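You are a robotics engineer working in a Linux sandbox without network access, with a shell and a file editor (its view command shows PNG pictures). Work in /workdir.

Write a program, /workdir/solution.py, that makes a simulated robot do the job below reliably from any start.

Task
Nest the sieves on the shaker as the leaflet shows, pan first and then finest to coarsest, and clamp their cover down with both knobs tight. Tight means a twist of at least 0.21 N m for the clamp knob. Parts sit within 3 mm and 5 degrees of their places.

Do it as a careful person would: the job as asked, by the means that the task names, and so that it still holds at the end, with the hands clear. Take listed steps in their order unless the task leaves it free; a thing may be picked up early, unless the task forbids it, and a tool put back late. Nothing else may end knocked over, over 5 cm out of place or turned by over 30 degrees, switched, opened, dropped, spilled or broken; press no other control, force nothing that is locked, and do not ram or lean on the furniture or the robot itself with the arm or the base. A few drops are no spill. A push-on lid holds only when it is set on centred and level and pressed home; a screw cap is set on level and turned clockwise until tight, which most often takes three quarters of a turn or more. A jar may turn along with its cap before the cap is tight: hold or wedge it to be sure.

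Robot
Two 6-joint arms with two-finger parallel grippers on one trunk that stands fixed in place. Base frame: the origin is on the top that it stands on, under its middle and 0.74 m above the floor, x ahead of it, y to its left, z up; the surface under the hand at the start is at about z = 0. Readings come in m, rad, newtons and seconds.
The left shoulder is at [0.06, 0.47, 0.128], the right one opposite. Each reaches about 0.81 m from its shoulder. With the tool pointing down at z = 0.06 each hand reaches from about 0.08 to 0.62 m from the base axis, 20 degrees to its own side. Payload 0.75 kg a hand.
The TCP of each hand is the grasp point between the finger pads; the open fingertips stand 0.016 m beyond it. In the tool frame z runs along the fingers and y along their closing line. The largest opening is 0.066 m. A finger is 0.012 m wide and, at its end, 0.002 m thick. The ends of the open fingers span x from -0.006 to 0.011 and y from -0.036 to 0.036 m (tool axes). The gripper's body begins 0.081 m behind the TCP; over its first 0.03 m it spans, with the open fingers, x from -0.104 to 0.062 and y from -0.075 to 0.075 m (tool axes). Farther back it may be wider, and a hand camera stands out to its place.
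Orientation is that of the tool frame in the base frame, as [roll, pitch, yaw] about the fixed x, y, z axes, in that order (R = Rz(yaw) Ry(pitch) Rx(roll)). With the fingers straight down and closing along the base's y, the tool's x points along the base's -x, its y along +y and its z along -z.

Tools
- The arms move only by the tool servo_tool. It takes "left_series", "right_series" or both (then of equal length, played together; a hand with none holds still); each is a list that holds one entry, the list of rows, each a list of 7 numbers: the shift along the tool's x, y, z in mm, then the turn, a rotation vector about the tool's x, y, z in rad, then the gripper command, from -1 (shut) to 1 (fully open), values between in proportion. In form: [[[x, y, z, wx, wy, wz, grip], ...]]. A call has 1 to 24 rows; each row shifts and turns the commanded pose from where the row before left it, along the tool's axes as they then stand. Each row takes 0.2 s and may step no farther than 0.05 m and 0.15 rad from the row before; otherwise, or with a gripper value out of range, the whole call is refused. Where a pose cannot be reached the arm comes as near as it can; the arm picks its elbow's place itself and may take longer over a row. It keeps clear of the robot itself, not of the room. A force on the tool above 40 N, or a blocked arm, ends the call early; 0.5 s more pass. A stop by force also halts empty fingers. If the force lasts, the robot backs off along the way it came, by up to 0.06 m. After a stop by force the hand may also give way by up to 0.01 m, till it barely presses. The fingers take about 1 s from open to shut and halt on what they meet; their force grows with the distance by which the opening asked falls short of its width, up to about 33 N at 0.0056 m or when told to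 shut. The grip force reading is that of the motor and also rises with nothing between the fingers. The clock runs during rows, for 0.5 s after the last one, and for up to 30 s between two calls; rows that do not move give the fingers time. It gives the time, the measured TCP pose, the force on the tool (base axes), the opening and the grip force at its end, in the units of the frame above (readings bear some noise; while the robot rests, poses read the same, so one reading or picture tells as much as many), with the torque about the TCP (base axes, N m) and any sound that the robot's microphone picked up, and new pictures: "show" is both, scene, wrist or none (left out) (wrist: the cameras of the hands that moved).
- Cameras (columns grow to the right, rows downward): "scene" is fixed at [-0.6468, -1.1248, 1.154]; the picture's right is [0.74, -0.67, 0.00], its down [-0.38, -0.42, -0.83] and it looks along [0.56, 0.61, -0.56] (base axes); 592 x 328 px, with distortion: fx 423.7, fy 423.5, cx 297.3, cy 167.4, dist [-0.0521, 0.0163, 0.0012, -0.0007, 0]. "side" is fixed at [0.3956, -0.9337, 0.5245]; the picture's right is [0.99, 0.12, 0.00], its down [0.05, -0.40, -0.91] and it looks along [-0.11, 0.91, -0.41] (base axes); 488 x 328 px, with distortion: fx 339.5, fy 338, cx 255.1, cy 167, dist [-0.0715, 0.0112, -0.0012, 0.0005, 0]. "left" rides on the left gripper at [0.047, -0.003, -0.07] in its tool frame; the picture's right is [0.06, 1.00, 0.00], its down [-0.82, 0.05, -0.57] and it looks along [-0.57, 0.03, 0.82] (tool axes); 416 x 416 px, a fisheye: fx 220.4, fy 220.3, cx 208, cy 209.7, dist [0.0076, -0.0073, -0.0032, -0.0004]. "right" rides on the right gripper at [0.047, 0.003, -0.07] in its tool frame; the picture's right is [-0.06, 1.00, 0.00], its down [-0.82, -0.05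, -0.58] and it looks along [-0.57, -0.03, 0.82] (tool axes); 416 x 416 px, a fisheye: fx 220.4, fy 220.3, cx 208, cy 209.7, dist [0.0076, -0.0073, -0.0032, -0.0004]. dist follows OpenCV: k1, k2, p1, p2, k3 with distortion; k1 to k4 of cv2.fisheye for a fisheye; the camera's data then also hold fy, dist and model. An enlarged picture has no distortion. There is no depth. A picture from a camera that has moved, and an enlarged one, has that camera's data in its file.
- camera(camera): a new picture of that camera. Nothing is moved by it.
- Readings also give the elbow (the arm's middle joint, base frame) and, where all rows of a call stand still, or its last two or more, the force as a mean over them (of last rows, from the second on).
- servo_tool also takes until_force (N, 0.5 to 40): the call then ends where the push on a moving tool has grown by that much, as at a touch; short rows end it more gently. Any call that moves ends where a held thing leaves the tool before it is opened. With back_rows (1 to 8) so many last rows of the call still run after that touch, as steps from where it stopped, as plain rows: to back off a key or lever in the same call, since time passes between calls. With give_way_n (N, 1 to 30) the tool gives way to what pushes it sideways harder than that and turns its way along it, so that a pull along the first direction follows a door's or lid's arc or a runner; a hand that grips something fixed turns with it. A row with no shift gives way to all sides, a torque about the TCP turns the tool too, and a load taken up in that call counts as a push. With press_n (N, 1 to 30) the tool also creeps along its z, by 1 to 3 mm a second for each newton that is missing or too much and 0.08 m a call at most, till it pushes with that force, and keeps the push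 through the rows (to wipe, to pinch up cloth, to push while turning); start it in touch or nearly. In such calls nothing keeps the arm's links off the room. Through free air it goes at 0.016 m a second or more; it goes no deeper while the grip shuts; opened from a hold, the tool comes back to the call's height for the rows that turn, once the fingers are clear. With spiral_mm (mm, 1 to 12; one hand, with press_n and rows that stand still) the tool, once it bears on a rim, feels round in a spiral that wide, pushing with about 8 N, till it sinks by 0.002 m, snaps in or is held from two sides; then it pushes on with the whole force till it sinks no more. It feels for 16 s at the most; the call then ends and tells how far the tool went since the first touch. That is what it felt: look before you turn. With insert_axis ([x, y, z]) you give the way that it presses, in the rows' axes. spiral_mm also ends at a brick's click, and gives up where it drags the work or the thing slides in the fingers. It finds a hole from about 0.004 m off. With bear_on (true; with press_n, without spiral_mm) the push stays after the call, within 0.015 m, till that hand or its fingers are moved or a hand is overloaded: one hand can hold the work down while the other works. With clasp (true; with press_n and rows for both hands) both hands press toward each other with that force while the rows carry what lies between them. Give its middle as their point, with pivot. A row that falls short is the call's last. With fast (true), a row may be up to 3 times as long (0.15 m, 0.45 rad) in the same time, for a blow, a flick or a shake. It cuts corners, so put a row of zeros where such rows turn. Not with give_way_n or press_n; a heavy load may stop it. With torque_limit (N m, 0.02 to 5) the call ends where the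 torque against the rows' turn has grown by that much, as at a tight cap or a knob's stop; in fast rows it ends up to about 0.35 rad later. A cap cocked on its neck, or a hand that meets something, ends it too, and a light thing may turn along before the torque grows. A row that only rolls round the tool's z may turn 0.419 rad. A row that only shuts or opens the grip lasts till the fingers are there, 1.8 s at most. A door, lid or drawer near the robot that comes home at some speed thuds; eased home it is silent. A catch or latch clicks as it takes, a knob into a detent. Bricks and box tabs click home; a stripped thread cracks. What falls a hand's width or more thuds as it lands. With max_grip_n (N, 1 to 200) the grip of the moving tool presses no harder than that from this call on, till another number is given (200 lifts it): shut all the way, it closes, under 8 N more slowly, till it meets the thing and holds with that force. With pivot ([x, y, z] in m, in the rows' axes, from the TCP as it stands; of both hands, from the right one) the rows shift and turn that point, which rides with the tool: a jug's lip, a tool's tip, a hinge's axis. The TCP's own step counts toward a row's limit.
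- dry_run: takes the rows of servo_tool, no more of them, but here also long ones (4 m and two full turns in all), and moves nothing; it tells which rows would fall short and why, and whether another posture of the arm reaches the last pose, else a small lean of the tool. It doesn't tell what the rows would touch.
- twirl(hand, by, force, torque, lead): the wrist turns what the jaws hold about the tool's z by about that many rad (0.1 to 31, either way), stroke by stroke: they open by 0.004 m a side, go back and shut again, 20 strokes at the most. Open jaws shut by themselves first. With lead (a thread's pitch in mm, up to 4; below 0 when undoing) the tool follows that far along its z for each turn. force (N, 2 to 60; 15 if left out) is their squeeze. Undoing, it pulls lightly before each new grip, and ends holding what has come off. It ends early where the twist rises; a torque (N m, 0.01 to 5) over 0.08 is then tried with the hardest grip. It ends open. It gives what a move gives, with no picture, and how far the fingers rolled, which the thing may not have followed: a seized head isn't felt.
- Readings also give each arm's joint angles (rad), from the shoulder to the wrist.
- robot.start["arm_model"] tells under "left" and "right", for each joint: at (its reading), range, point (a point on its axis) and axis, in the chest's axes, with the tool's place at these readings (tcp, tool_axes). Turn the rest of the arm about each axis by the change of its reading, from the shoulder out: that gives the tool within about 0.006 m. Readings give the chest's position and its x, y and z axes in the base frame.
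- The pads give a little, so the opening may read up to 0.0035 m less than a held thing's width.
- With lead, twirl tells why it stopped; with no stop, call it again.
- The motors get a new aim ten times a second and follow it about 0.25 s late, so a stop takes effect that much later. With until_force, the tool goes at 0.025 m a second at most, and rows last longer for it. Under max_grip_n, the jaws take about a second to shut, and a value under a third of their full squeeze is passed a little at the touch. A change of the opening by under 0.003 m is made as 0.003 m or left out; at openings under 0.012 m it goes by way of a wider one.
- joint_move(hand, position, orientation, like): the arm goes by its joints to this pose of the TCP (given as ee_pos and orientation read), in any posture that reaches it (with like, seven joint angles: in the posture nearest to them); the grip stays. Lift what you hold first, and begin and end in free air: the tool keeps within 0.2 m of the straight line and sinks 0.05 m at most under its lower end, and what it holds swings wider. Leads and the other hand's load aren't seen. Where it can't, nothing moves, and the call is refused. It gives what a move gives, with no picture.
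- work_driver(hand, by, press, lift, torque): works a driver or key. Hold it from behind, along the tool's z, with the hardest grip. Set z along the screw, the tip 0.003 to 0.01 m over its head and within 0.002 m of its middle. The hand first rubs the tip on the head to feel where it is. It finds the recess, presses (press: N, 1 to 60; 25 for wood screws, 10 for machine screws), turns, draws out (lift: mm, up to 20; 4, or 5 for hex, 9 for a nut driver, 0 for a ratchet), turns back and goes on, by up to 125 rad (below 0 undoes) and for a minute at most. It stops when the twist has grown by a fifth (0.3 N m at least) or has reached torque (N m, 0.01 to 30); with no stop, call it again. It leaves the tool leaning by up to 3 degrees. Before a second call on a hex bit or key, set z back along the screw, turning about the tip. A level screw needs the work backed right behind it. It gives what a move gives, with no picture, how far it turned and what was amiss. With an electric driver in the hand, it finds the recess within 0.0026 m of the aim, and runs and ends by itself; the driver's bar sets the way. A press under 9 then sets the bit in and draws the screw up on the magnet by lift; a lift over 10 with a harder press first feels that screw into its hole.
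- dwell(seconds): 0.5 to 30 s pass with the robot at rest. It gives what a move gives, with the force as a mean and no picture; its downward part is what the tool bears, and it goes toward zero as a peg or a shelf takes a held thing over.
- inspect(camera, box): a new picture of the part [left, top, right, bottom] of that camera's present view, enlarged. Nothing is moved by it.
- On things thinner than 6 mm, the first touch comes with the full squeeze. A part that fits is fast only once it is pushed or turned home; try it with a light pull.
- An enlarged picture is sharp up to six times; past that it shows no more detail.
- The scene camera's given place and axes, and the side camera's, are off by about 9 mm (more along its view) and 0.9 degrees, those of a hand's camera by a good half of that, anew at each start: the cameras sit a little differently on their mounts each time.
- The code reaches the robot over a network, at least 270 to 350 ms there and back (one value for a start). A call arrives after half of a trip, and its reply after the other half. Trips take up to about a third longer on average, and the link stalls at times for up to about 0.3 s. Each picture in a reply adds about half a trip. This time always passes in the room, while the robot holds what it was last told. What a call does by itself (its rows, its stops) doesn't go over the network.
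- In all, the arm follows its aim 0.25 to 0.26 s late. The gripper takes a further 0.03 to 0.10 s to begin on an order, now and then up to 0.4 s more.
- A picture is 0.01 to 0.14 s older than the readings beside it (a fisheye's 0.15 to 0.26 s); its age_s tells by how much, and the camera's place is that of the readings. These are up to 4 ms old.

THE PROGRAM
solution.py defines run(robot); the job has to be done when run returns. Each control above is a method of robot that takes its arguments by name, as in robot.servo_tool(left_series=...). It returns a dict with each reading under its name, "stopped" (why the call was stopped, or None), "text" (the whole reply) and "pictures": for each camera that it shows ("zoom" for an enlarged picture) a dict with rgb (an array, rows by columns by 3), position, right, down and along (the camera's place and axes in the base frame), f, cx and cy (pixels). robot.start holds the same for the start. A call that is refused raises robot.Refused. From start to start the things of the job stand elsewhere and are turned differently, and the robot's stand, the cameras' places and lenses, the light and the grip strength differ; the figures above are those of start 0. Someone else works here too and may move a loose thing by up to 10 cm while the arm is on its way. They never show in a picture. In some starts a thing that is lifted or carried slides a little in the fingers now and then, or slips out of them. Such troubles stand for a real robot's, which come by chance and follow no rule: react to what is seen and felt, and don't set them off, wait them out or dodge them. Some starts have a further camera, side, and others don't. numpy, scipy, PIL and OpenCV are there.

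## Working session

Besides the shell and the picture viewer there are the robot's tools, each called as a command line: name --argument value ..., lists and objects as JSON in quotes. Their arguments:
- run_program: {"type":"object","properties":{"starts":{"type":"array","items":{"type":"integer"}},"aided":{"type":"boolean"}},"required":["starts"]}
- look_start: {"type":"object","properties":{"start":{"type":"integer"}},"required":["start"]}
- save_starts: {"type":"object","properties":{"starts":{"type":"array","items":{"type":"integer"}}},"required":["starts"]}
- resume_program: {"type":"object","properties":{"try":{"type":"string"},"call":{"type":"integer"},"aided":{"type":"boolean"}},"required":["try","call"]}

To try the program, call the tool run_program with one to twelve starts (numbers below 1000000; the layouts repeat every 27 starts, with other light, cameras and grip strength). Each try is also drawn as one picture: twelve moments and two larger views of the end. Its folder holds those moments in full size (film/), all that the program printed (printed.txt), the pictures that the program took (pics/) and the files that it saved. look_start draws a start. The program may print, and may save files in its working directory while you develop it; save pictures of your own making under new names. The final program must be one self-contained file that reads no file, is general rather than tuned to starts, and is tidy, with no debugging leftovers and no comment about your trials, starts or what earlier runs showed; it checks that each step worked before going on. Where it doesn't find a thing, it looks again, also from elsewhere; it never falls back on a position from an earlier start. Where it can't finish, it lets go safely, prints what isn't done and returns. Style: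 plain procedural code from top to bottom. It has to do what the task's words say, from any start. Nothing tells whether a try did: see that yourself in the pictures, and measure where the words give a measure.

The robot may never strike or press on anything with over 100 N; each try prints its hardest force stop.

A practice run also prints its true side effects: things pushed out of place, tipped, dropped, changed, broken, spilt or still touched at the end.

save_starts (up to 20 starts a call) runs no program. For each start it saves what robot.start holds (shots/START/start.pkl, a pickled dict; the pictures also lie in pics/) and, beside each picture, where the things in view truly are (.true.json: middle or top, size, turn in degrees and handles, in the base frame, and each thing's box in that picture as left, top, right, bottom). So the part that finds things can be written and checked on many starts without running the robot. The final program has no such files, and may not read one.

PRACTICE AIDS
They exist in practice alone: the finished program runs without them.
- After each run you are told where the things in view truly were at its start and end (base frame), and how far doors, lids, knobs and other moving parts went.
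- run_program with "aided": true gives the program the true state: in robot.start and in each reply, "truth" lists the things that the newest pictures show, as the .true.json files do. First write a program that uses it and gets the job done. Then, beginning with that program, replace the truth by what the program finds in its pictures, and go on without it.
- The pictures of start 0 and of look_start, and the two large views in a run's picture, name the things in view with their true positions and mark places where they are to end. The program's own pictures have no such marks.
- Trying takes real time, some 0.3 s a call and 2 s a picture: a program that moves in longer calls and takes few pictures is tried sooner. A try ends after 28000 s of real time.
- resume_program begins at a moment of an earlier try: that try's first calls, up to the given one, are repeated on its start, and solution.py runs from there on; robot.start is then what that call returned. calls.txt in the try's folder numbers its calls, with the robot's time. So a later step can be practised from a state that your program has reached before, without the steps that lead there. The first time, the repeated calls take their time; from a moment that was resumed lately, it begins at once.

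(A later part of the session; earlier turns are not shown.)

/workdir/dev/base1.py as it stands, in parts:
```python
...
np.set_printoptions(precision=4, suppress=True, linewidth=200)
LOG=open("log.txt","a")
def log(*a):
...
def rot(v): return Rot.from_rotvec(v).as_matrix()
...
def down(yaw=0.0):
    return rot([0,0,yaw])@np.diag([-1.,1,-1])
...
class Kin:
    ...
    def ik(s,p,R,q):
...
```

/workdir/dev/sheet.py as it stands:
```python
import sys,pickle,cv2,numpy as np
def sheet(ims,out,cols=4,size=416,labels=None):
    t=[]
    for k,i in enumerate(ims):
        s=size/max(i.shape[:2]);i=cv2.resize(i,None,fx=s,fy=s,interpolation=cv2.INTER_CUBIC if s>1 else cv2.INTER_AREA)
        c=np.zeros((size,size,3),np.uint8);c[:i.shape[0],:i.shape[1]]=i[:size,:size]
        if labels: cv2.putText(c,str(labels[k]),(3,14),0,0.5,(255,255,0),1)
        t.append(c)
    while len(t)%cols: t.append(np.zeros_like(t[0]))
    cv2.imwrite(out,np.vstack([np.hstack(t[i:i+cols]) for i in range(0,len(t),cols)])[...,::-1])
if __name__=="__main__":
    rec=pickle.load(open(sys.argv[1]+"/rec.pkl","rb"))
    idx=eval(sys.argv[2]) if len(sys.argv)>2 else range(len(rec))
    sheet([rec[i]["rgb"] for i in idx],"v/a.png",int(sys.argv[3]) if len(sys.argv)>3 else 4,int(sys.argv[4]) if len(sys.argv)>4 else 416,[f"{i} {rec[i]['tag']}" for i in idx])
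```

View /workdir/v/a.png

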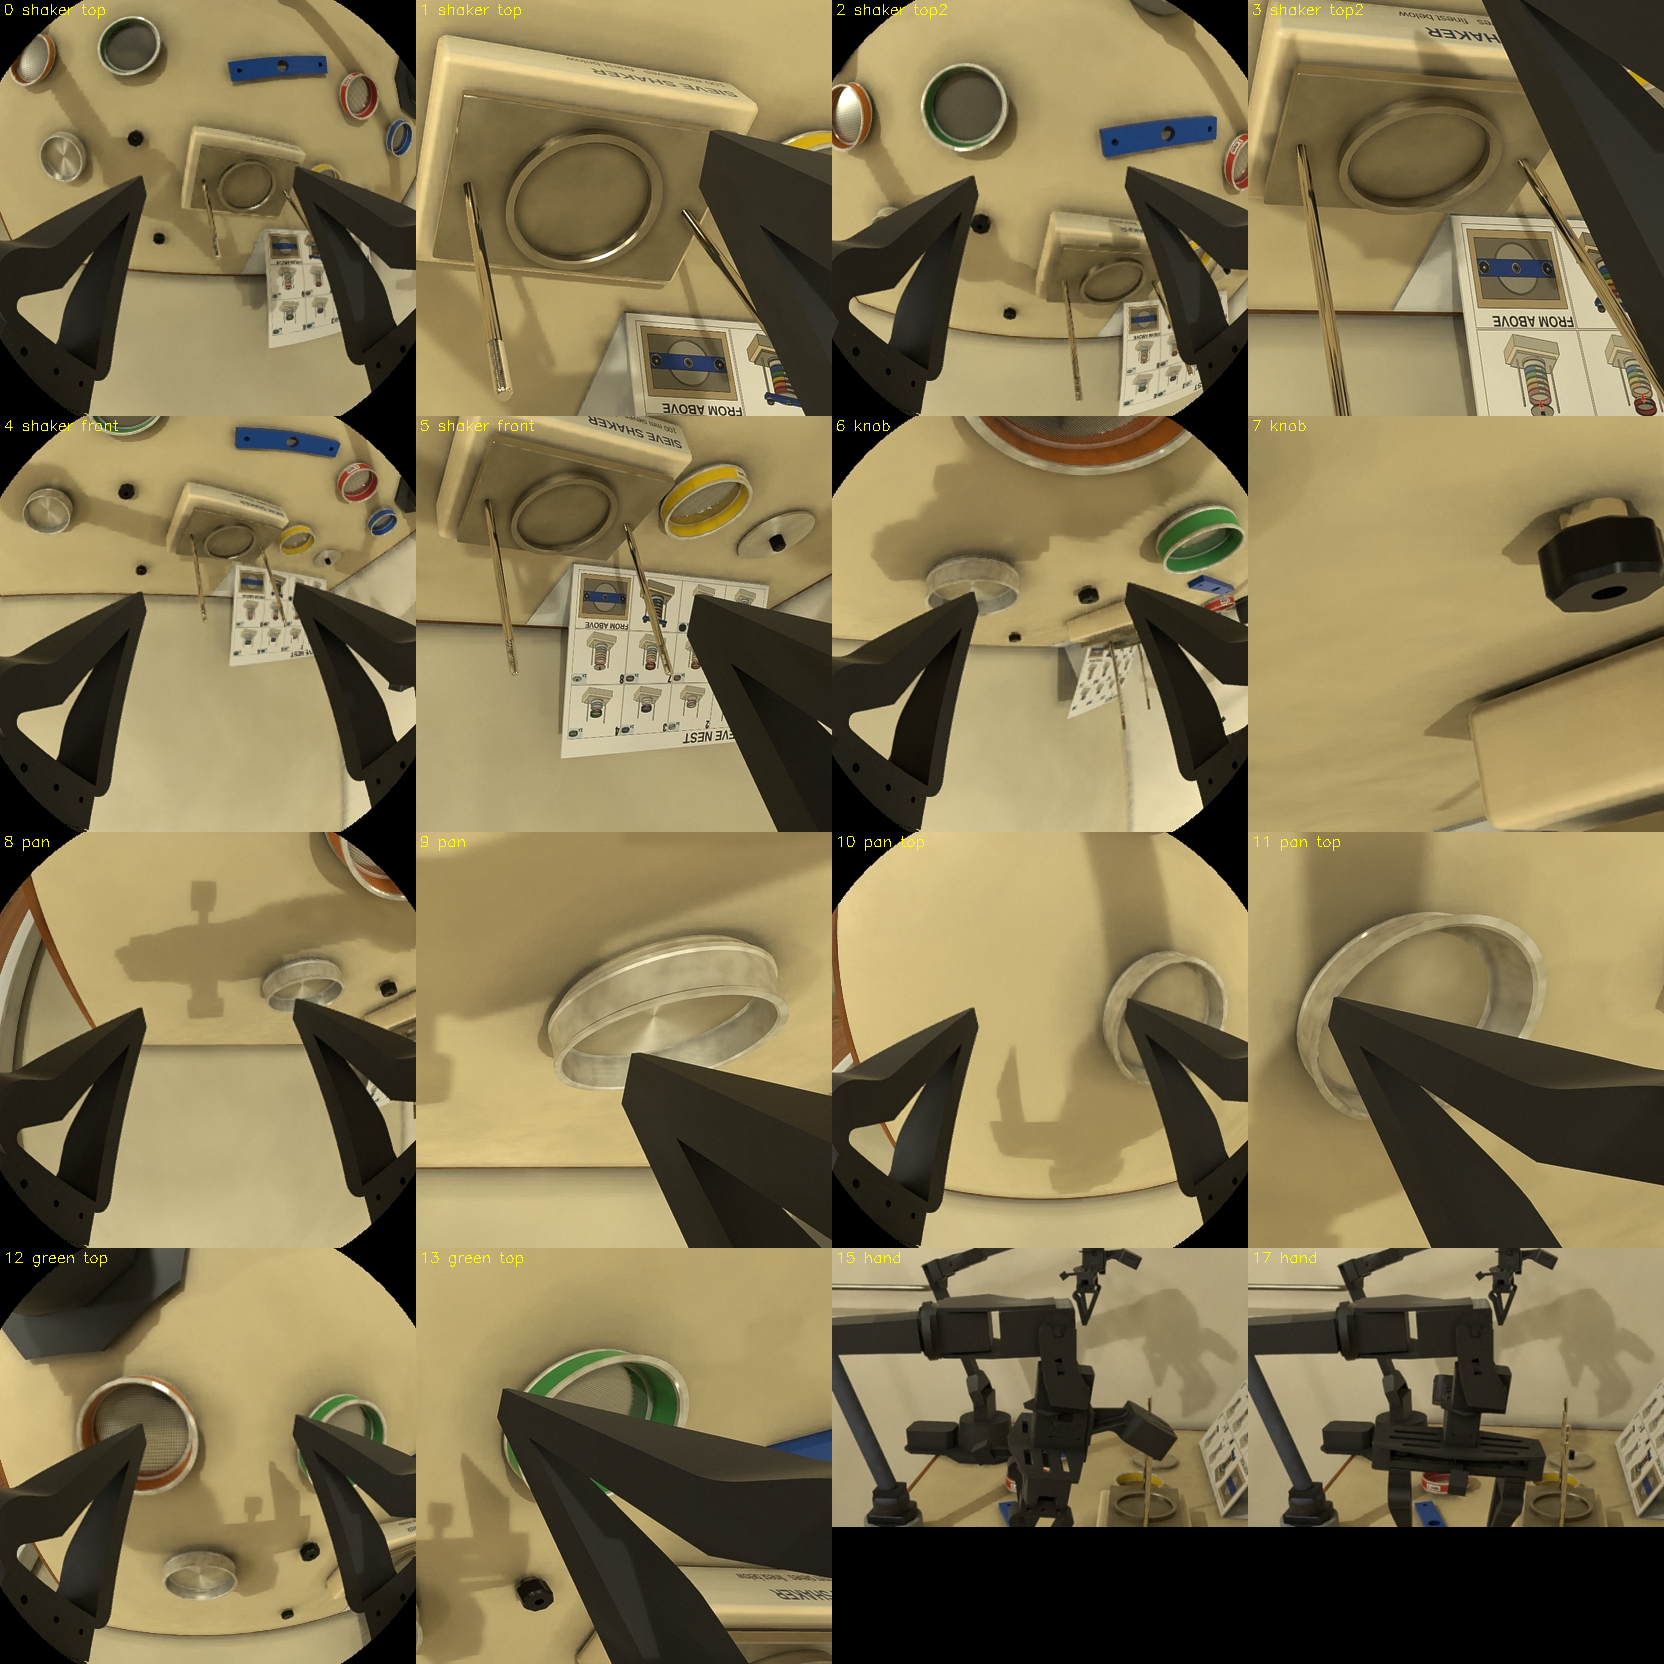

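```bash
cd /workdir; python3 -c "
import pickle,glob,numpy as np
rec=pickle.load(open(glob.glob('runs/006*')[0]+'/rec.pkl','rb'))
for p in rec[::2]:
    r=p['read'];print(p['tag'],r['right_ee_pos'],r['right_orientation'],r['right_joint angles'],{k:v for k,v in r.items() if 'short' in k or 'reach' in k or 'stop' in k})
print(rec[2]['read'].keys())
print(rec[0]['truth'])
"; cat runs/006*/calls.txt | head -40
```

```text
shaker top [0.3075, -0.0914, 0.3273] [-3.135, 0.002, -2.864] [0.995, 0.569, 0.0, 0.365, -0.009, 2.211, 0.712] {'stopped': None, 'right hand out of reach, approached as far as the arm can': 'row 1 (row 1: joint 5 at its end (1 is at the shoulder); short by 0.019 m and 0.035 rad)'}
shaker top2 [0.2486, -0.1085, 0.2193] [-3.121, -0.012, -2.862] [1.093, 0.18, 0.0, 1.37, -0.005, 1.614, 0.812] {'stopped': None}
shaker front [0.2338, -0.1394, 0.3252] [3.133, 0.627, -2.712] [1.332, -0.218, 0.0, 1.609, -0.485, 1.351, 0.911] {'stopped': None, 'right hand out of reach, approached as far as the arm can': "row 6 (row 6: the arm would meet the robot's body; short by 0.011 m and 0.07 rad)"}
knob [0.292, -0.3598, 0.0921] [3.019, 0.663, -2.278] [0.01, -0.431, 0.0, 2.634, 0.878, 0.778, -1.494] {'stopped': None}
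pan [0.3305, -0.4669, 0.1066] [3.115, 0.647, -2.711] [-0.309, -0.476, 0.0, 2.595, 0.747, 0.675, -1.262] {'stopped': None}
pan top [0.4281, -0.4218, 0.0776] [-3.133, -0.183, -2.892] [0.145, 0.264, 0.0, 1.747, -0.03, 1.311, -0.096] {'stopped': None}
green top [0.2038, -0.351, 0.1133] [-3.124, -0.174, -2.899] [0.637, -0.379, 0.0, 2.358, 0.052, 1.332, 0.374] {'stopped': None}
 [0.3147, -0.4239, 0.248] [-3.133, -0.178, -2.901] [0.192, -0.215, 0.0, 1.749, -0.017, 1.785, -0.052] {'stopped': None}
 [0.3148, -0.4246, 0.2481] [2.958, -0.013, -1.335] [0.192, -0.211, 0.0, 1.747, -0.021, 1.787, -1.616] {'stopped': None}
dict_keys(['stopped', 'clock', 'left_ee_pos', 'left_orientation', 'left_force', 'left_wrist_torque', 'left_gripper_width', 'left_grasp_force', 'left_joint angles', 'left_elbow', 'right_ee_pos', 'right_orientation', 'right_force', 'right_wrist_torque', 'right_gripper_width', 'right_grasp_force', 'right_joint angles', 'right_elbow', "right joints allow a turn about the tool's z of", 'chest position', 'chest axes', 'truth'])
[{'name': 'catch pan', 'centre': [0.436, -0.324, 0.015], 'size': [0.102, 0.102, 0.03], 'yaw': 111.0, 'tilt': 0, 'foot_top_z': [0.0, 0.03]}, {'name': 'nesting sieve', 'centre': [0.24, 0.456, 0.015], 'size': [0.102, 0.102, 0.03], 'yaw': 79.0, 'tilt': 0, 'foot_top_z': [0.0, 0.03]}, {'name': 'nesting sieve', 'centre': [0.224, -0.197, 0.015], 'size': [0.102, 0.102, 0.03], 'yaw': 163.0, 'tilt': 0, 'foot_top_z': [0.0, 0.03]}, {'name': 'nesting sieve', 'centre': [0.428, 0.247, 0.015], 'size': [0.102, 0.102, 0.03], 'yaw': -105.0, 'tilt': 0, 'foot_top_z': [0.0, 0.03]}, {'name': 'nesting sieve', 'centre': [0.233, -0.393, 0.015], 'size': [0.102, 0.102, 0.03], 'yaw': 3.0, 'tilt': 0, 'foot_top_z': [0.0, 0.03]}, {'name': 'nesting sieve', 'centre': [0.201, 0.254, 0.015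], 'size': [0.102, 0.102, 0.03], 'yaw': -22.0, 'tilt': 0, 'foot_top_z': [0.0, 0.03]}, {'name': 'nest cover', 'centre': [0.467, 0.433, 0.015], 'size': [0.102, 0.102, 0.029], 'yaw': -65.0, 'tilt': 0, 'foot_top_z': [0.0, 0.029]}, {'name': 'clamp bar', 'centre': [0.21, 0.064, 0.006], 'size': [0.192, 0.036, 0.012], 'yaw': 113.0, 'tilt': 0, 'foot_top_z': [0.0, 0.012]}, {'name': 'clamp knob', 'centre': [0.635, -0.11, 0.011], 'size': [0.03, 0.03, 0.021], 'yaw': -145.0, 'tilt': 0, 'foot_top_z': [0.0, 0.021]}, {'name': 'clamp knob', 'centre': [0.39, -0.17, 0.011], 'size': [0.03, 0.03, 0.021], 'yaw': 71.0, 'tilt': 0, 'foot_top_z': [0.0, 0.021]}]
1 2.0 s servo_tool
2 3.1 s servo_tool
3 3.4 s camera
4 3.9 s inspect
5 5.8 s servo_tool
6 6.1 s camera
7 6.5 s inspect
8 8.7 s servo_tool
9 9.0 s camera
10 9.7 s inspect
11 12.1 s servo_tool
12 14.5 s servo_tool
13 14.9 s camera
14 15.4 s inspect
15 18.1 s servo_tool
16 20.4 s servo_tool
17 20.8 s camera
18 21.2 s inspect
19 23.6 s servo_tool
20 26.1 s servo_tool
21 26.4 s camera
22 26.9 s inspect
23 29.2 s servo_tool
24 31.1 s servo_tool
25 31.4 s camera
26 31.9 s inspect
27 34.3 s servo_tool
28 35.4 s servo_tool
29 35.7 s camera
30 36.2 s inspect
31 40.0 s servo_tool
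32 40.3 s camera
33 40.8 s inspect
```

```bash
cd /workdir; python3 dev/sheet.py runs/006* "[1,3,5,9]" 2 832
```

```text
(no output)
```

View /workdir/v/a.png

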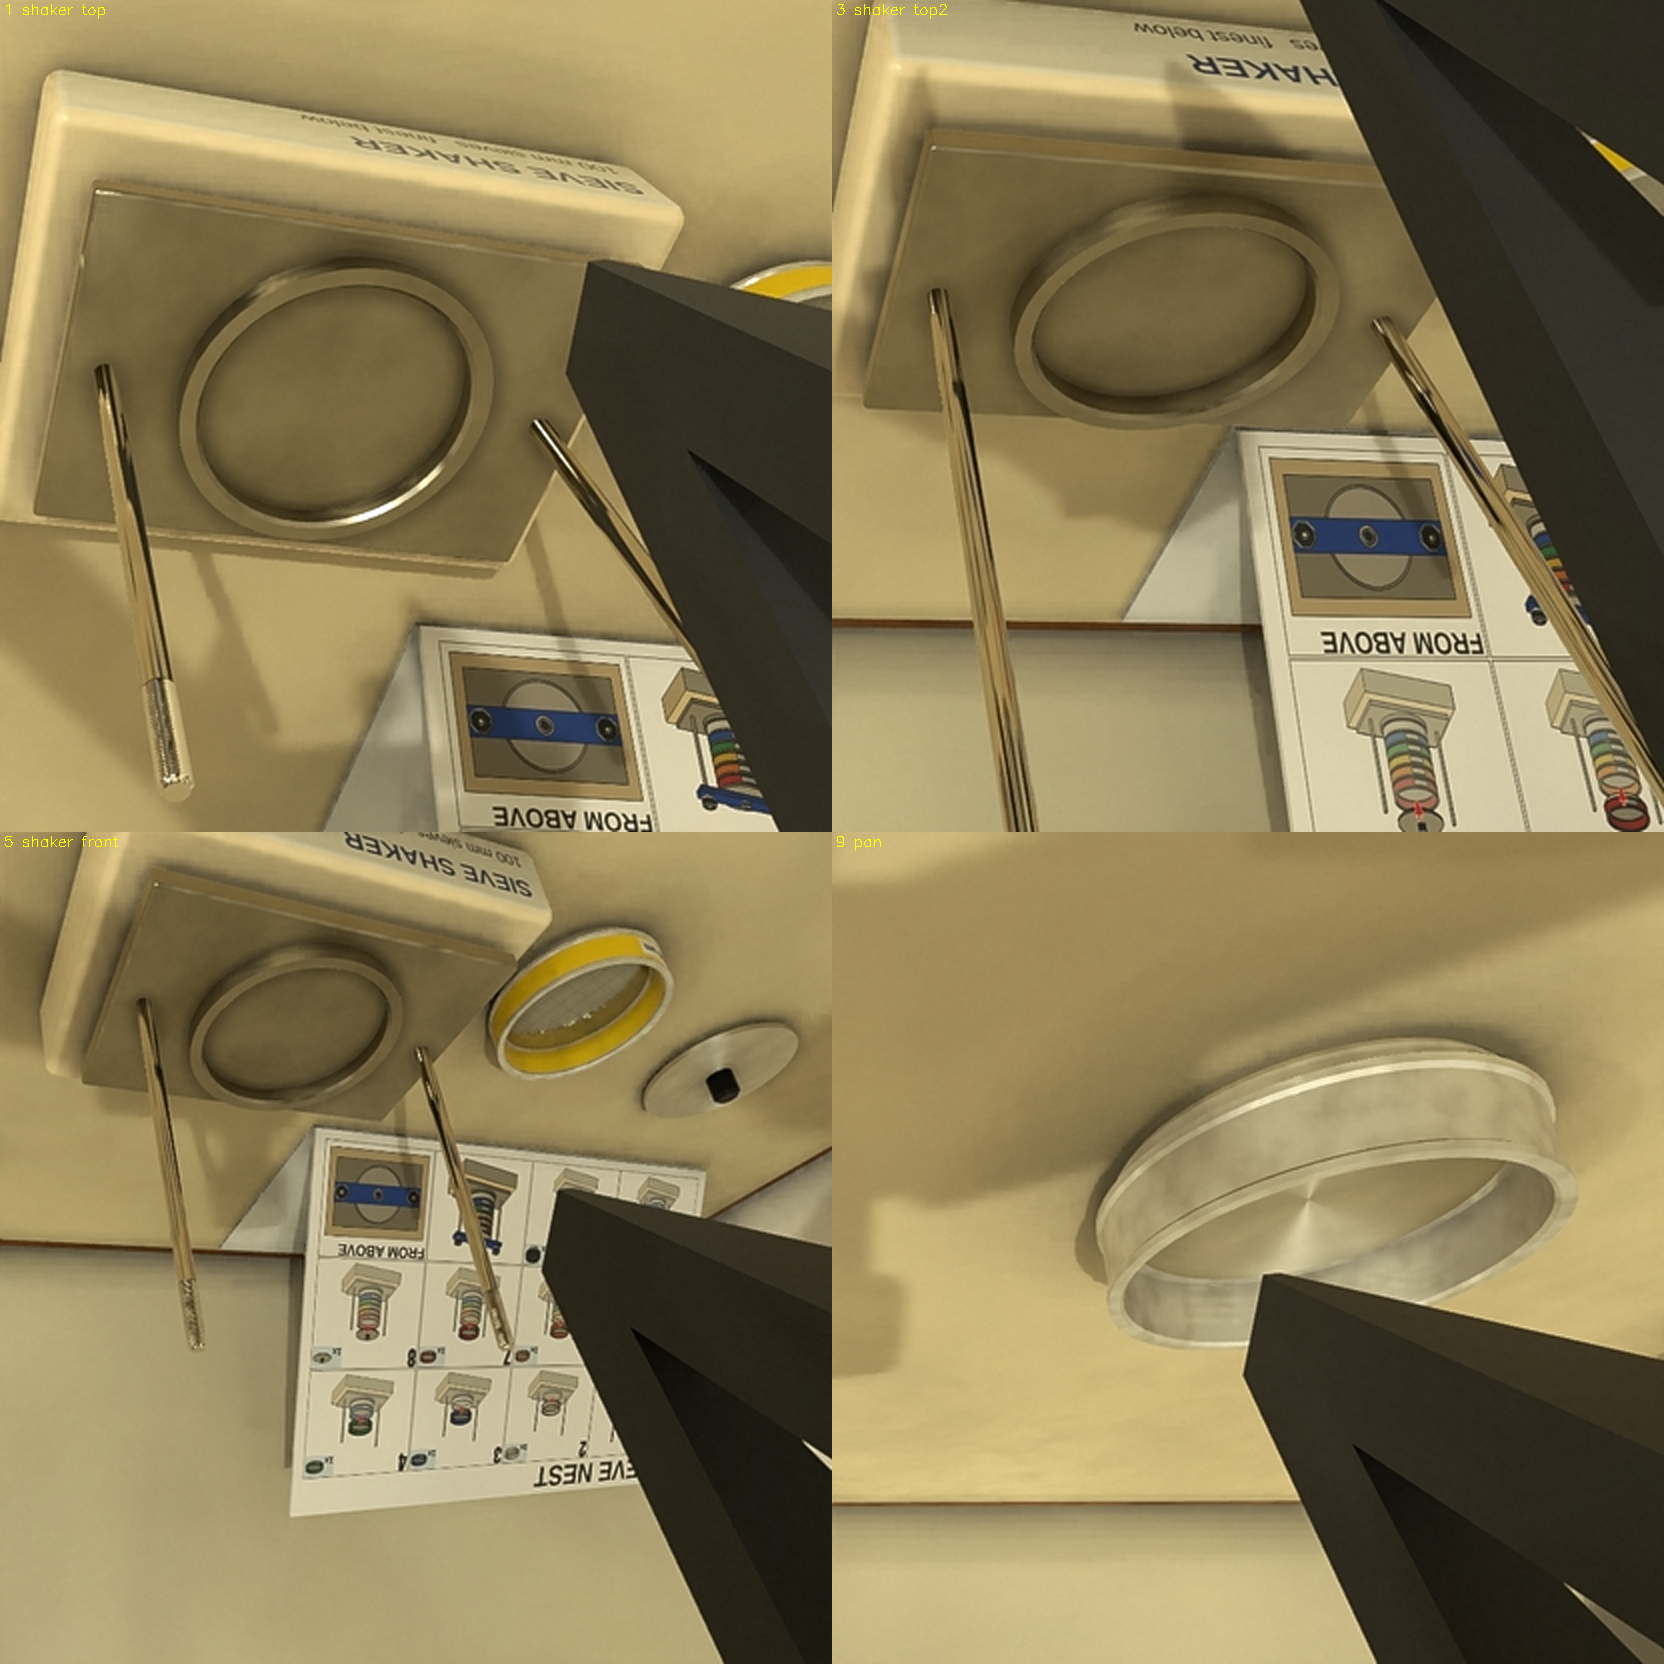

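```bash
cd /workdir; cat > dev/t1.py <<'EOF'
exec(open('dev/base1.py').read().replace('LOG=open("log.txt","a")','LOG=sys.stdout'))
import json,glob
rec=pickle.load(open(glob.glob('runs/006*')[0]+'/rec.pkl','rb'))
side={k:np.array(v) if isinstance(v,list) else v for k,v in json.load(open('runs/004_start0/pics/009_zoom.json')).items()}
def ray(p,u):
    d=p['right']*(u[0]-p['cx'])/p['f']+p['down']*(u[1]-p['cy'])/p['f']+p['along'];return p['position'],d/np.linalg.norm(d)
def tri(rs):
    A=sum(np.eye(3)-np.outer(d,d) for o,d in rs);b=sum((np.eye(3)-np.outer(d,d))@o for o,d in rs);X=np.linalg.solve(A,b)
    return X,[round(np.linalg.norm(np.cross(X-o,d)),4) for o,d in rs]
print(tri([ray(side,(207,34)),ray(rec[5],(99,258))]))
print(tri([ray(side,(203,215)),ray(rec[5],(71.5,84))]))
print(tri([ray(side,(212,72)),ray(rec[5],(254,258))]))
print(tri([ray(side,(201,182)),ray(rec[5],(148,100))]))
st=pickle.load(open('shots/0/start.pkl','rb'))
K=Kin(st,'right')
for z in (0.01,0.08,0.15,0.2,0.25,0.3):
    out=[]
    for tilt in (0,10,20,30,45,60):
        q=K.at.copy();best=0
        for d in np.arange(0.3,0.85,0.005):
            R=rot([0,-np.radians(tilt),0])@down()
            q,e=K.ik(np.array([0.06+d,-0.47,z]),R,q)
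            if e>1e-4 or (q<K.rng[:,0]).any() or (q>K.rng[:,1]).any(): break
            best=d
        out.append(round(float(best),3))
    print(z,out)
EOF
python3 dev/t1.py
```

```text
(array([ 0.4145, -0.0649,  0.2755]), [np.float64(0.02), np.float64(0.02)])
(array([ 0.4279, -0.0809,  0.0928]), [np.float64(0.0008), np.float64(0.0008)])
(array([0.435 , 0.0915, 0.2188]), [np.float64(0.0125), np.float64(0.0125)])
(array([ 0.4235, -0.0098,  0.0974]), [np.float64(0.0029), np.float64(0.0029)])
0.01 [0.6, 0.635, 0.665, 0.7, 0.0, 0.0]
0.08 [0.585, 0.62, 0.655, 0.69, 0.34, 0.0]
0.15 [0.56, 0.595, 0.635, 0.67, 0.72, 0.765]
0.2 [0.54, 0.575, 0.615, 0.65, 0.705, 0.75]
0.25 [0.51, 0.55, 0.585, 0.625, 0.685, 0.735]
0.3 [0.475, 0.515, 0.555, 0.595, 0.655, 0.71]
```

```bash
cd /workdir; python3 -c "
import pickle,numpy as np
np.set_printoptions(precision=4,suppress=True,linewidth=200)
for s in range(0,27,2):
    st=pickle.load(open(f'shots/{s}/start.pkl','rb'))
    o=[]
    for h in ('left','right'):
        m=st['arm_model'][h];P=np.array(m['point']);o+=[*P[1],np.linalg.norm(P[3]-P[1]),np.linalg.norm(P[5]-P[3]),np.linalg.norm(m['tcp']-P[5])]
        p=st['pictures'][h]
    from scipy.spatial.transform import Rotation as Rot
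    R=Rot.from_euler('xyz',st['right_orientation']).as_matrix()
    print(s,st['chest position'],st['chest axes'][0],np.array(o),R.T@(p['position']-st['right_ee_pos']),R.T@p['along'],p['f'],p['cx'],p['cy'],p['dist'][0])
"
```

```text
0 [0.0001, -0.0001, 0.128] [1.0, 0.0, 0.0] [ 0.06    0.47    0.      0.3059  0.3     0.1997  0.06   -0.47    0.      0.3059  0.3     0.1997] [ 0.0468  0.002  -0.0702] [-0.5733 -0.0337  0.8186] 220.4 208.0 209.7 0.0076
2 [0.0001, 0.0002, 0.1281] [1.0, 0.0004, 0.0] [ 0.06    0.47    0.      0.3058  0.3     0.1997  0.06   -0.47    0.      0.3059  0.3     0.1997] [ 0.0482  0.0024 -0.0701] [-0.5728 -0.0349  0.819 ] 220.4 208.0 209.7 0.0076
4 [-0.0, -0.0, 0.128] [1.0, 0.0004, 0.0] [ 0.06    0.47    0.      0.3059  0.3     0.1997  0.06   -0.47    0.      0.3059  0.2999  0.1997] [ 0.0483  0.0034 -0.0704] [-0.5746 -0.0355  0.8177] 220.4 208.0 209.7 0.0076
6 [0.0, 0.0, 0.1279] [1.0, 0.0, 0.0] [ 0.06    0.47    0.      0.3059  0.3     0.1998  0.06   -0.47    0.      0.3059  0.3     0.1997] [ 0.0485  0.0032 -0.0708] [-0.5735 -0.0362  0.8184] 220.4 208.0 209.7 0.0076
8 [0.0, 0.0001, 0.1282] [1.0, 0.0, 0.0] [ 0.06    0.47    0.      0.3059  0.3     0.1997  0.06   -0.47    0.      0.3059  0.3     0.1997] [ 0.047   0.0017 -0.0707] [-0.5722 -0.0325  0.8195] 220.4 208.0 209.7 0.0076
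10 [0.0001, -0.0001, 0.128] [1.0, 0.0004, 0.0] [ 0.06    0.47    0.      0.3059  0.3     0.1998  0.06   -0.47    0.      0.3058  0.3001  0.1997] [ 0.0472  0.0038 -0.0705] [-0.574  -0.0328  0.8183] 220.4 208.0 209.7 0.0076
12 [0.0, -0.0002, 0.128] [1.0, 0.0004, 0.0] [ 0.06    0.47    0.      0.3059  0.3     0.1997  0.06   -0.47    0.      0.3058  0.3001  0.1997] [ 0.0468  0.0022 -0.0703] [-0.5734 -0.0362  0.8185] 220.4 208.0 209.7 0.0076
14 [0.0002, -0.0001, 0.1282] [1.0, 0.0, 0.0] [ 0.06    0.47    0.      0.3059  0.2999  0.1997  0.06   -0.47    0.      0.3059  0.3     0.1997] [ 0.0483  0.0028 -0.0707] [-0.5737 -0.034   0.8184] 220.4 208.0 209.7 0.0076
16 [-0.0, -0.0, 0.1281] [1.0, 0.0, 0.0] [ 0.06    0.47    0.      0.3059  0.3001  0.1997  0.06   -0.47    0.      0.3059  0.3     0.1997] [ 0.0466  0.002  -0.0705] [-0.5727 -0.0366  0.819 ] 220.4 208.0 209.7 0.0076
18 [0.0, -0.0001, 0.1282] [1.0, 0.0004, 0.0] [ 0.06    0.47    0.      0.3059  0.3     0.1996  0.06   -0.47    0.      0.3059  0.2999  0.1997] [ 0.0478  0.004  -0.0704] [-0.5757 -0.0334  0.817 ] 220.4 208.0 209.7 0.0076
20 [-0.0002, 0.0002, 0.1281] [1.0, 0.0004, 0.0] [ 0.06    0.47    0.      0.3059  0.3     0.1997  0.06   -0.47    0.      0.3059  0.3     0.1997] [ 0.0478  0.0021 -0.0703] [-0.5736 -0.0348  0.8184] 220.4 208.0 209.7 0.0076
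22 [0.0001, 0.0001, 0.128] [1.0, 0.0, 0.0] [ 0.06    0.47    0.      0.3059  0.3     0.1997  0.06   -0.47    0.      0.3059  0.3     0.1997] [ 0.0485  0.0025 -0.0705] [-0.5749 -0.0344  0.8175] 220.4 208.0 209.7 0.0076
24 [0.0001, -0.0, 0.1281] [1.0, 0.0004, 0.0] [ 0.06    0.47    0.      0.3059  0.3     0.1997  0.06   -0.47    0.      0.3059  0.3     0.1997] [ 0.047   0.0018 -0.0703] [-0.5734 -0.0358  0.8185] 220.4 208.0 209.7 0.0076
26 [0.0002, -0.0001, 0.1279] [1.0, 0.0, 0.0] [ 0.06    0.47    0.      0.3059  0.3     0.1998  0.06   -0.47    0.      0.3059  0.2999  0.1997] [ 0.0474  0.0038 -0.0705] [-0.5742 -0.0337  0.818 ] 220.4 208.0 209.7 0.0076
```

```bash
cd /workdir; cat > dev/base2.py <<'EOF'
import numpy as np, pickle, os, sys, time, cv2
from scipy.spatial.transform import Rotation as Rot
np.set_printoptions(precision=4, suppress=True, linewidth=200)
LOG=open("log.txt","a") if os.path.exists(".link") else sys.stdout
def log(*a):
    print(*a,file=LOG,flush=True)
def rot(v): return cv2.Rodrigues(np.asarray(v,float))[0]
def rvec(R): return Rot.from_matrix(R).as_rotvec()
def rz(a): c,s=np.cos(a),np.sin(a);return np.array([[c,-s,0],[s,c,0],[0,0,1.]])
def ry(a): c,s=np.cos(a),np.sin(a);return np.array([[c,0,s],[0,1.,0],[-s,0,c]])
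def wrap(a): return (a+np.pi)%(2*np.pi)-np.pi
def pose(r,h):
    return np.array(r[h+"_ee_pos"]), Rot.from_euler("xyz", r[h+"_orientation"]).as_matrix()
def down(yaw=0.0,tilt=0.0): return rz(yaw)@ry(np.pi-tilt)
SH={"left":np.array([0.06,0.47,0.128]),"right":np.array([0.06,-0.47,0.128])}
SG={"left":np.array([-1,1,1,-1,1,-1.]),"right":np.ones(6)}
L1,L2,L3,BEND=0.30585,0.3,0.1997,0.19596
LO=np.array([-3.05,-1.815,0.3,-3.05,0.25,-3.05]);HI=np.array([3.05,1.22,3.1,3.05,2.199,3.05])
def fk(h,q):
    A=rz(q[0]);E=SH[h]+A@ry(q[1]+BEND)[:,2]*L1;F=A@ry(q[1]+q[2]);W=E+F[:,2]*L2
    R=F@rz(q[3])@ry(q[4])@rz(q[5]);return W+R[:,2]*L3,R
def ik(h,p,R):
    W=p-R[:,2]*L3-SH[h];r=np.hypot(W[0],W[1]);d2=r*r+W[2]**2
    c=(d2-L1**2-L2**2)/(2*L1*L2)
    if abs(c)>1: return None
    e=np.arccos(c);q0=np.arctan2(W[1],W[0]);a=np.arctan2(r,W[2])-np.arctan2(L2*np.sin(e),L1+L2*c)
    M=(rz(q0)@ry(a+e)).T@R
    return np.array([q0,a-BEND,e+BEND,np.arctan2(M[1,2],M[0,2]),np.arccos(np.clip(M[2,2],-1,1)),np.arctan2(M[2,1],-M[2,0])])
def okq(q,m=0.05): return q is not None and (q>LO+m).all() and (q<HI-m).all()
def joints(r,h): return np.array(r[h+"_joint angles"])[[0,1,3,4,5,6]]*SG[h]
class Bot:
    def __init__(s,robot):
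        s.robot=robot;s.r=robot.start;s.cmd={h:pose(s.r,h) for h in SH};s.grip={"left":1,"right":1};s.rec=[]
    def path(s,h,poses,**k):
        p0,R0=s.cmd[h];rows=[]
        for p1,R1 in poses:
            rows.append([*(R0.T@(p1-p0)*1000).tolist(),*rvec(R0.T@R1).tolist(),s.grip[h]]);p0,R0=p1,R1
        for i in range(0,len(rows),24):
            s.r=s.robot.servo_tool(**{h+"_series":[rows[i:i+24]]},**k)
            bad=[v for a,v in s.r.items() if "out of reach" in a]
            if s.r["stopped"] or bad: log("STOP",s.r["stopped"],bad); s.cmd[h]=pose(s.r,h); return False
        s.cmd[h]=(p0,R0);return True
    def line(s,a,b,step=0.03,astep=0.12):
        w=rvec(b[1]@a[1].T);n=max(1,int(np.ceil(max(np.linalg.norm(b[0]-a[0])/step,np.linalg.norm(w)/astep))))
        return [(a[0]+(b[0]-a[0])*i/n,rot(w*i/n)@a[1]) for i in range(1,n+1)]
    def go(s,h,p,R,step=0.03,**k):
        return s.path(h,s.line(s.cmd[h],(np.array(p,float),R),step),**k)
    def jline(s,h,q0,q1):
        n=1
        while True:
            P=[fk(h,q0+(q1-q0)*i/n) for i in range(n+1)]
            if all(np.linalg.norm(a[0]-b[0])<0.045 and np.linalg.norm(rvec(a[1].T@b[1]))<0.14 for a,b in zip(P,P[1:])): return P[1:]
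            n+=1
    def jgo(s,h,p,R,**k):
        q1=ik(h,np.array(p,float),R)
        if not okq(q1): log("unreachable",h,p,q1);return False
        return s.path(h,s.jline(h,ik(h,*s.cmd[h]),q1),**k)
    def setgrip(s,h,g,**k):
        s.grip[h]=g;return s.path(h,[s.cmd[h]],**k)
    def keep(s,tag,r,cam,h):
        p=dict(r["pictures"][cam]);p["tag"]=tag;p["read"]={k:v for k,v in s.r.items() if k not in("pictures","text")};p["truth"]=r.get("truth");p["hand"]=h;p["cmd"]=s.cmd.get(h);s.rec.append(p)
        pickle.dump(s.rec,open("rec.pkl","wb"));return p
    def pic(s,cam,tag=""):
        return s.keep(tag,s.robot.camera(camera=cam),cam,cam)
    def zoom(s,cam,box,tag=""):
        return s.keep(tag,s.robot.inspect(camera=cam,box=[int(b) for b in box]),"zoom",cam)
def lens(p,c):
    if p.get("model")=="fisheye":
        r=np.hypot(c[...,0],c[...,1]);th=np.arctan2(r,c[...,2]);k=p["dist"];t2=th*th
        xy=c[...,:2]*(th*(1+t2*(k[0]+t2*(k[1]+t2*(k[2]+t2*k[3]))))/np.maximum(r,1e-12))[...,None]
    else:
        xy=c[...,:2]/c[...,2:]
        if p.get("model")=="radial":
            k=p["dist"];r2=(xy**2).sum(-1);x,y=xy[...,0],xy[...,1];g=1+k[0]*r2+k[1]*r2**2+k[4]*r2**3
            xy=np.stack([x*g+2*k[2]*x*y+k[3]*(r2+2*x*x),y*g+k[2]*(r2+2*y*y)+2*k[3]*x*y],-1)
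    return xy*[p["f"],p.get("fy",p["f"])]+[p["cx"],p["cy"]]
def axes(p):
    U,_,V=np.linalg.svd(np.array([p["right"],p["down"],p["along"]]).T);return U@V
def project(p,X): return lens(p,(np.atleast_2d(X)-p["position"])@axes(p))
EOF
cat dev/base2.py > solution.py; cat >> solution.py <<'EOF'
def run(robot):
    B=Bot(robot);rng=np.random.default_rng(1)
    for h in SH: log(h,joints(B.r,h),ik(h,*pose(B.r,h)))
    for h,sg in (("right",-1),("left",1)):
        B.pic(h,"start")
        n=0
        while n<22:
            p=np.array([rng.uniform(0.18,0.46),sg*rng.uniform(0.0,0.42),rng.uniform(0.13,0.3)])
            if np.hypot(p[0]-0.42,p[1])<0.23 : continue
            if h=="left" and p[0]>0.40: continue
            R=down(-sg*rng.uniform(-0.6,1.9),rng.uniform(-0.1,0.6))
            q=ik(h,p,R)
            if not okq(q,0.15): continue
            P=B.jline(h,ik(h,*B.cmd[h]),q)
            if any(np.hypot(a[0][0]-0.42,a[0][1])<0.21 or a[0][2]<0.11 for a in P): continue
            B.jgo(h,p,R);B.pic(h,"s%d"%n);n+=1
        B.jgo(h,[0.3,sg*0.47,0.3],down())
    h="right"
    for yaw,g in ((0,1),(1.57,1),(1.57,-1)):
        B.jgo(h,[0.36,-0.47,0.12],down(yaw));B.setgrip(h,g)
        p=robot.start["pictures"]["side"];u=project(p,[0.36,-0.47,0.18])[0]
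        B.zoom("side",[u[0]-90,u[1]-62,u[0]+90,u[1]+62],"hand")
    B.pic(h,"shut")
EOF
```

```text
(no output)
```

run_program --starts '[0,1,2]' --aided true

```text
start 0: the program ran to its end; ended at 152 s after 102 calls; force stops 0; side effects: none; picture: runs/007_start0/film.png
truly, at the start (base frame, m): catch pan middle [0.436, -0.324, 0.015], turned 111.0 degrees; nesting sieve middle [0.24, 0.456, 0.015], turned 79.0 degrees; nesting sieve middle [0.224, -0.197, 0.015], turned 163.0 degrees; nesting sieve middle [0.428, 0.247, 0.015], turned -105.0 degrees; nesting sieve middle [0.233, -0.393, 0.015], turned 3.0 degrees; nesting sieve middle [0.201, 0.254, 0.015], turned -22.0 degrees; nest cover middle [0.467, 0.433, 0.015], turned -65.0 degrees; clamp bar middle [0.21, 0.064, 0.006], turned 113.0 degrees; clamp knob middle [0.635, -0.11, 0.011], turned -145.0 degrees; clamp knob middle [0.39, -0.17, 0.011], turned 71.0 degrees
truly, at the end (base frame, m): catch pan middle [0.436, -0.324, 0.015], turned 111.0 degrees; nesting sieve middle [0.24, 0.456, 0.015], turned 79.0 degrees; nesting sieve middle [0.224, -0.197, 0.015], turned 163.0 degrees; nesting sieve middle [0.428, 0.247, 0.015], turned -105.0 degrees; nesting sieve middle [0.233, -0.393, 0.015], turned 3.0 degrees; nesting sieve middle [0.201, 0.254, 0.015], turned -22.0 degrees; nest cover middle [0.467, 0.433, 0.015], turned -65.0 degrees; clamp bar middle [0.21, 0.064, 0.006], turned 113.0 degrees; clamp knob middle [0.635, -0.11, 0.011], turned -145.0 degrees; clamp knob middle [0.39, -0.17, 0.011], turned 71.0 degrees; leaflet middle [0.679, 0.36, 0.133], turned -90.0 degrees

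start 1: the program crashed; ended at 152 s after 95 calls; force stops 0; side effects: none; picture: runs/007_start1/film.png
truly, at the start (base frame, m): catch pan middle [0.538, -0.196, 0.015], turned 24.0 degrees; nesting sieve middle [0.226, 0.438, 0.015], turned -58.0 degrees; nesting sieve middle [0.36, -0.209, 0.015], turned -122.0 degrees; nesting sieve middle [0.465, 0.276, 0.015], turned -84.0 degrees; nesting sieve middle [0.131, -0.25, 0.015], turned -34.0 degrees; nesting sieve middle [0.238, 0.255, 0.015], turned 72.0 degrees; nest cover middle [0.456, 0.422, 0.015], turned -53.0 degrees; clamp bar middle [0.21, 0.041, 0.006], turned 101.0 degrees; clamp knob middle [0.557, -0.092, 0.011], turned 23.0 degrees; clamp knob middle [0.172, -0.121, 0.011], turned -124.0 degrees; leaflet middle [0.664, 0.349, 0.133], turned -91.0 degrees
truly, at the end (base frame, m): catch pan middle [0.538, -0.196, 0.015], turned 24.0 degrees; nesting sieve middle [0.226, 0.438, 0.015], turned -58.0 degrees; nesting sieve middle [0.36, -0.209, 0.015], turned -122.0 degrees; nesting sieve middle [0.465, 0.276, 0.015], turned -84.0 degrees; nesting sieve middle [0.131, -0.25, 0.015], turned -34.0 degrees; nesting sieve middle [0.238, 0.255, 0.015], turned 72.0 degrees; nest cover middle [0.456, 0.422, 0.015], turned -53.0 degrees; clamp bar middle [0.21, 0.041, 0.006], turned 101.0 degrees; clamp knob middle [0.557, -0.092, 0.011], turned 23.0 degrees; clamp knob middle [0.172, -0.121, 0.011], turned -124.0 degrees; leaflet middle [0.664, 0.349, 0.133], turned -91.0 degrees
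Traceback (most recent call last):
  File "solution.py", line 101, in run
    B.zoom("side",[u[0]-90,u[1]-62,u[0]+90,u[1]+62],"hand")
    ~~~~~~^^^^^^^^^^^^^^^^^^^^^^^^^^^^^^^^^^^^^^^^^^^^^^^^^
  File "solution.py", line 66, in zoom
    return s.keep(tag,s.robot.inspect(camera=cam,box=[int(b) for b in box]),"zoom",cam)
                      ~~~~~~~~~~~~~~~^^^^^^^^^^^^^^^^^^^^^^^^^^^^^^^^^^^^^^
Refused: 589 is not a number from 0 to 488

start 2: the program ran to its end; ended at 159 s after 102 calls; force stops 0; side effects: none; picture: runs/007_start2/film.png
truly, at the start (base frame, m): catch pan middle [0.424, -0.344, 0.015], turned 169.0 degrees; nesting sieve middle [0.215, 0.396, 0.015], turned -128.0 degrees; nesting sieve middle [0.243, -0.128, 0.015], turned -161.0 degrees; nesting sieve middle [0.422, 0.236, 0.015], turned 123.0 degrees; nesting sieve middle [0.133, -0.297, 0.015], turned 86.0 degrees; nesting sieve middle [0.162, 0.179, 0.015], turned 43.0 degrees; nest cover middle [0.412, 0.459, 0.015], turned -115.0 degrees; clamp bar middle [0.587, -0.004, 0.006], turned -101.0 degrees; clamp knob middle [0.166, -0.007, 0.011], turned -115.0 degrees; clamp knob middle [0.556, -0.169, 0.011], turned -59.0 degrees; leaflet middle [0.654, 0.342, 0.133], turned -84.0 degrees
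truly, at the end (base frame, m): catch pan middle [0.424, -0.344, 0.015], turned 169.0 degrees; nesting sieve middle [0.215, 0.396, 0.015], turned -128.0 degrees; nesting sieve middle [0.243, -0.128, 0.015], turned -161.0 degrees; nesting sieve middle [0.422, 0.236, 0.015], turned 123.0 degrees; nesting sieve middle [0.133, -0.297, 0.015], turned 86.0 degrees; nesting sieve middle [0.162, 0.179, 0.015], turned 43.0 degrees; nest cover middle [0.412, 0.459, 0.015], turned -115.0 degrees; clamp bar middle [0.587, -0.004, 0.006], turned -101.0 degrees; clamp knob middle [0.166, -0.007, 0.011], turned -115.0 degrees; clamp knob middle [0.556, -0.169, 0.011], turned -59.0 degrees; leaflet middle [0.654, 0.342, 0.133], turned -84.0 degrees
```

```bash
cd /workdir; ls runs; cat runs/00[789]*/log.txt; python3 dev/sheet.py runs/007* "[46,47,48,49]" 2 700
```

```text
003_start1
004_start0
005_start0
006_start0
007_start0
007_start1
007_start2
left [-0.002 -0.333  1.588  0.002  1.902 -0.003] [-0.0021 -0.3335  1.589   0.0016  1.902  -0.0032]
right [ 0.649 -0.073  1.328 -0.002  1.906  0.648] [ 0.6499 -0.0736  1.3278 -0.0016  1.9062  0.6499]
STOP stopped in row 5 (left hand): the arm was blocked (upper arm on something outside); the commanded pose is now the measured one []
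STOP None ["row 6 (row 6: the arm would meet the robot's body; short by 0.016 m and 0.035 rad)"]
STOP None ["row 1 (row 1: the arm would meet the robot's body; short by 0.043 m and 0.07 rad)"]
STOP None ["row 7 (row 7: the arm would meet the robot's body; short by 0.021 m and 0.052 rad)"]
left [-0.005 -0.332  1.588  0.002  1.902  0.003] [-0.0038 -0.3334  1.5896  0.0017  1.9013  0.0023]
right [1.044 0.244 0.92  0.002 2.    1.038] [1.044  0.2451 0.9191 0.001  1.9996 1.0397]
STOP None ["row 6 (row 6: the arm would meet the robot's body; short by 0.013 m and 0.017 rad)"]
STOP None ["row 1 (row 1: the arm would meet the robot's body; short by 0.042 m and 0.052 rad)"]
STOP None ["row 7 (row 7: the arm would meet the robot's body; short by 0.024 m and 0.052 rad)"]
left [-0.    -0.332  1.588 -0.     1.902  0.005] [ 0.0011 -0.3329  1.5889  0.0007  1.9016  0.0049]
right [0.862 0.108 1.11  0.002 1.946 0.859] [0.8637 0.1083 1.109  0.0004 1.9453 0.8581]
STOP stopped in row 5 (left hand): the arm was blocked (upper arm on something outside); the commanded pose is now the measured one []
STOP None ["row 6 (row 6: the arm would meet the robot's body; short by 0.018 m and 0.035 rad)"]
STOP None ["row 1 (row 1: the arm would meet the robot's body; short by 0.042 m and 0.052 rad)"]
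STOP None ["row 7 (row 7: the arm would meet the robot's body; short by 0.023 m and 0.052 rad)"]Traceback (most recent call last):
  File "/workdir/dev/sheet.py", line 13, in <module>
    idx=eval(sys.argv[2]) if len(sys.argv)>2 else range(len(rec))
        ~~~~^^^^^^^^^^^^^
  File "<string>", line 1
    runs/007_start1
            ^
SyntaxError: invalid decimal literal
```

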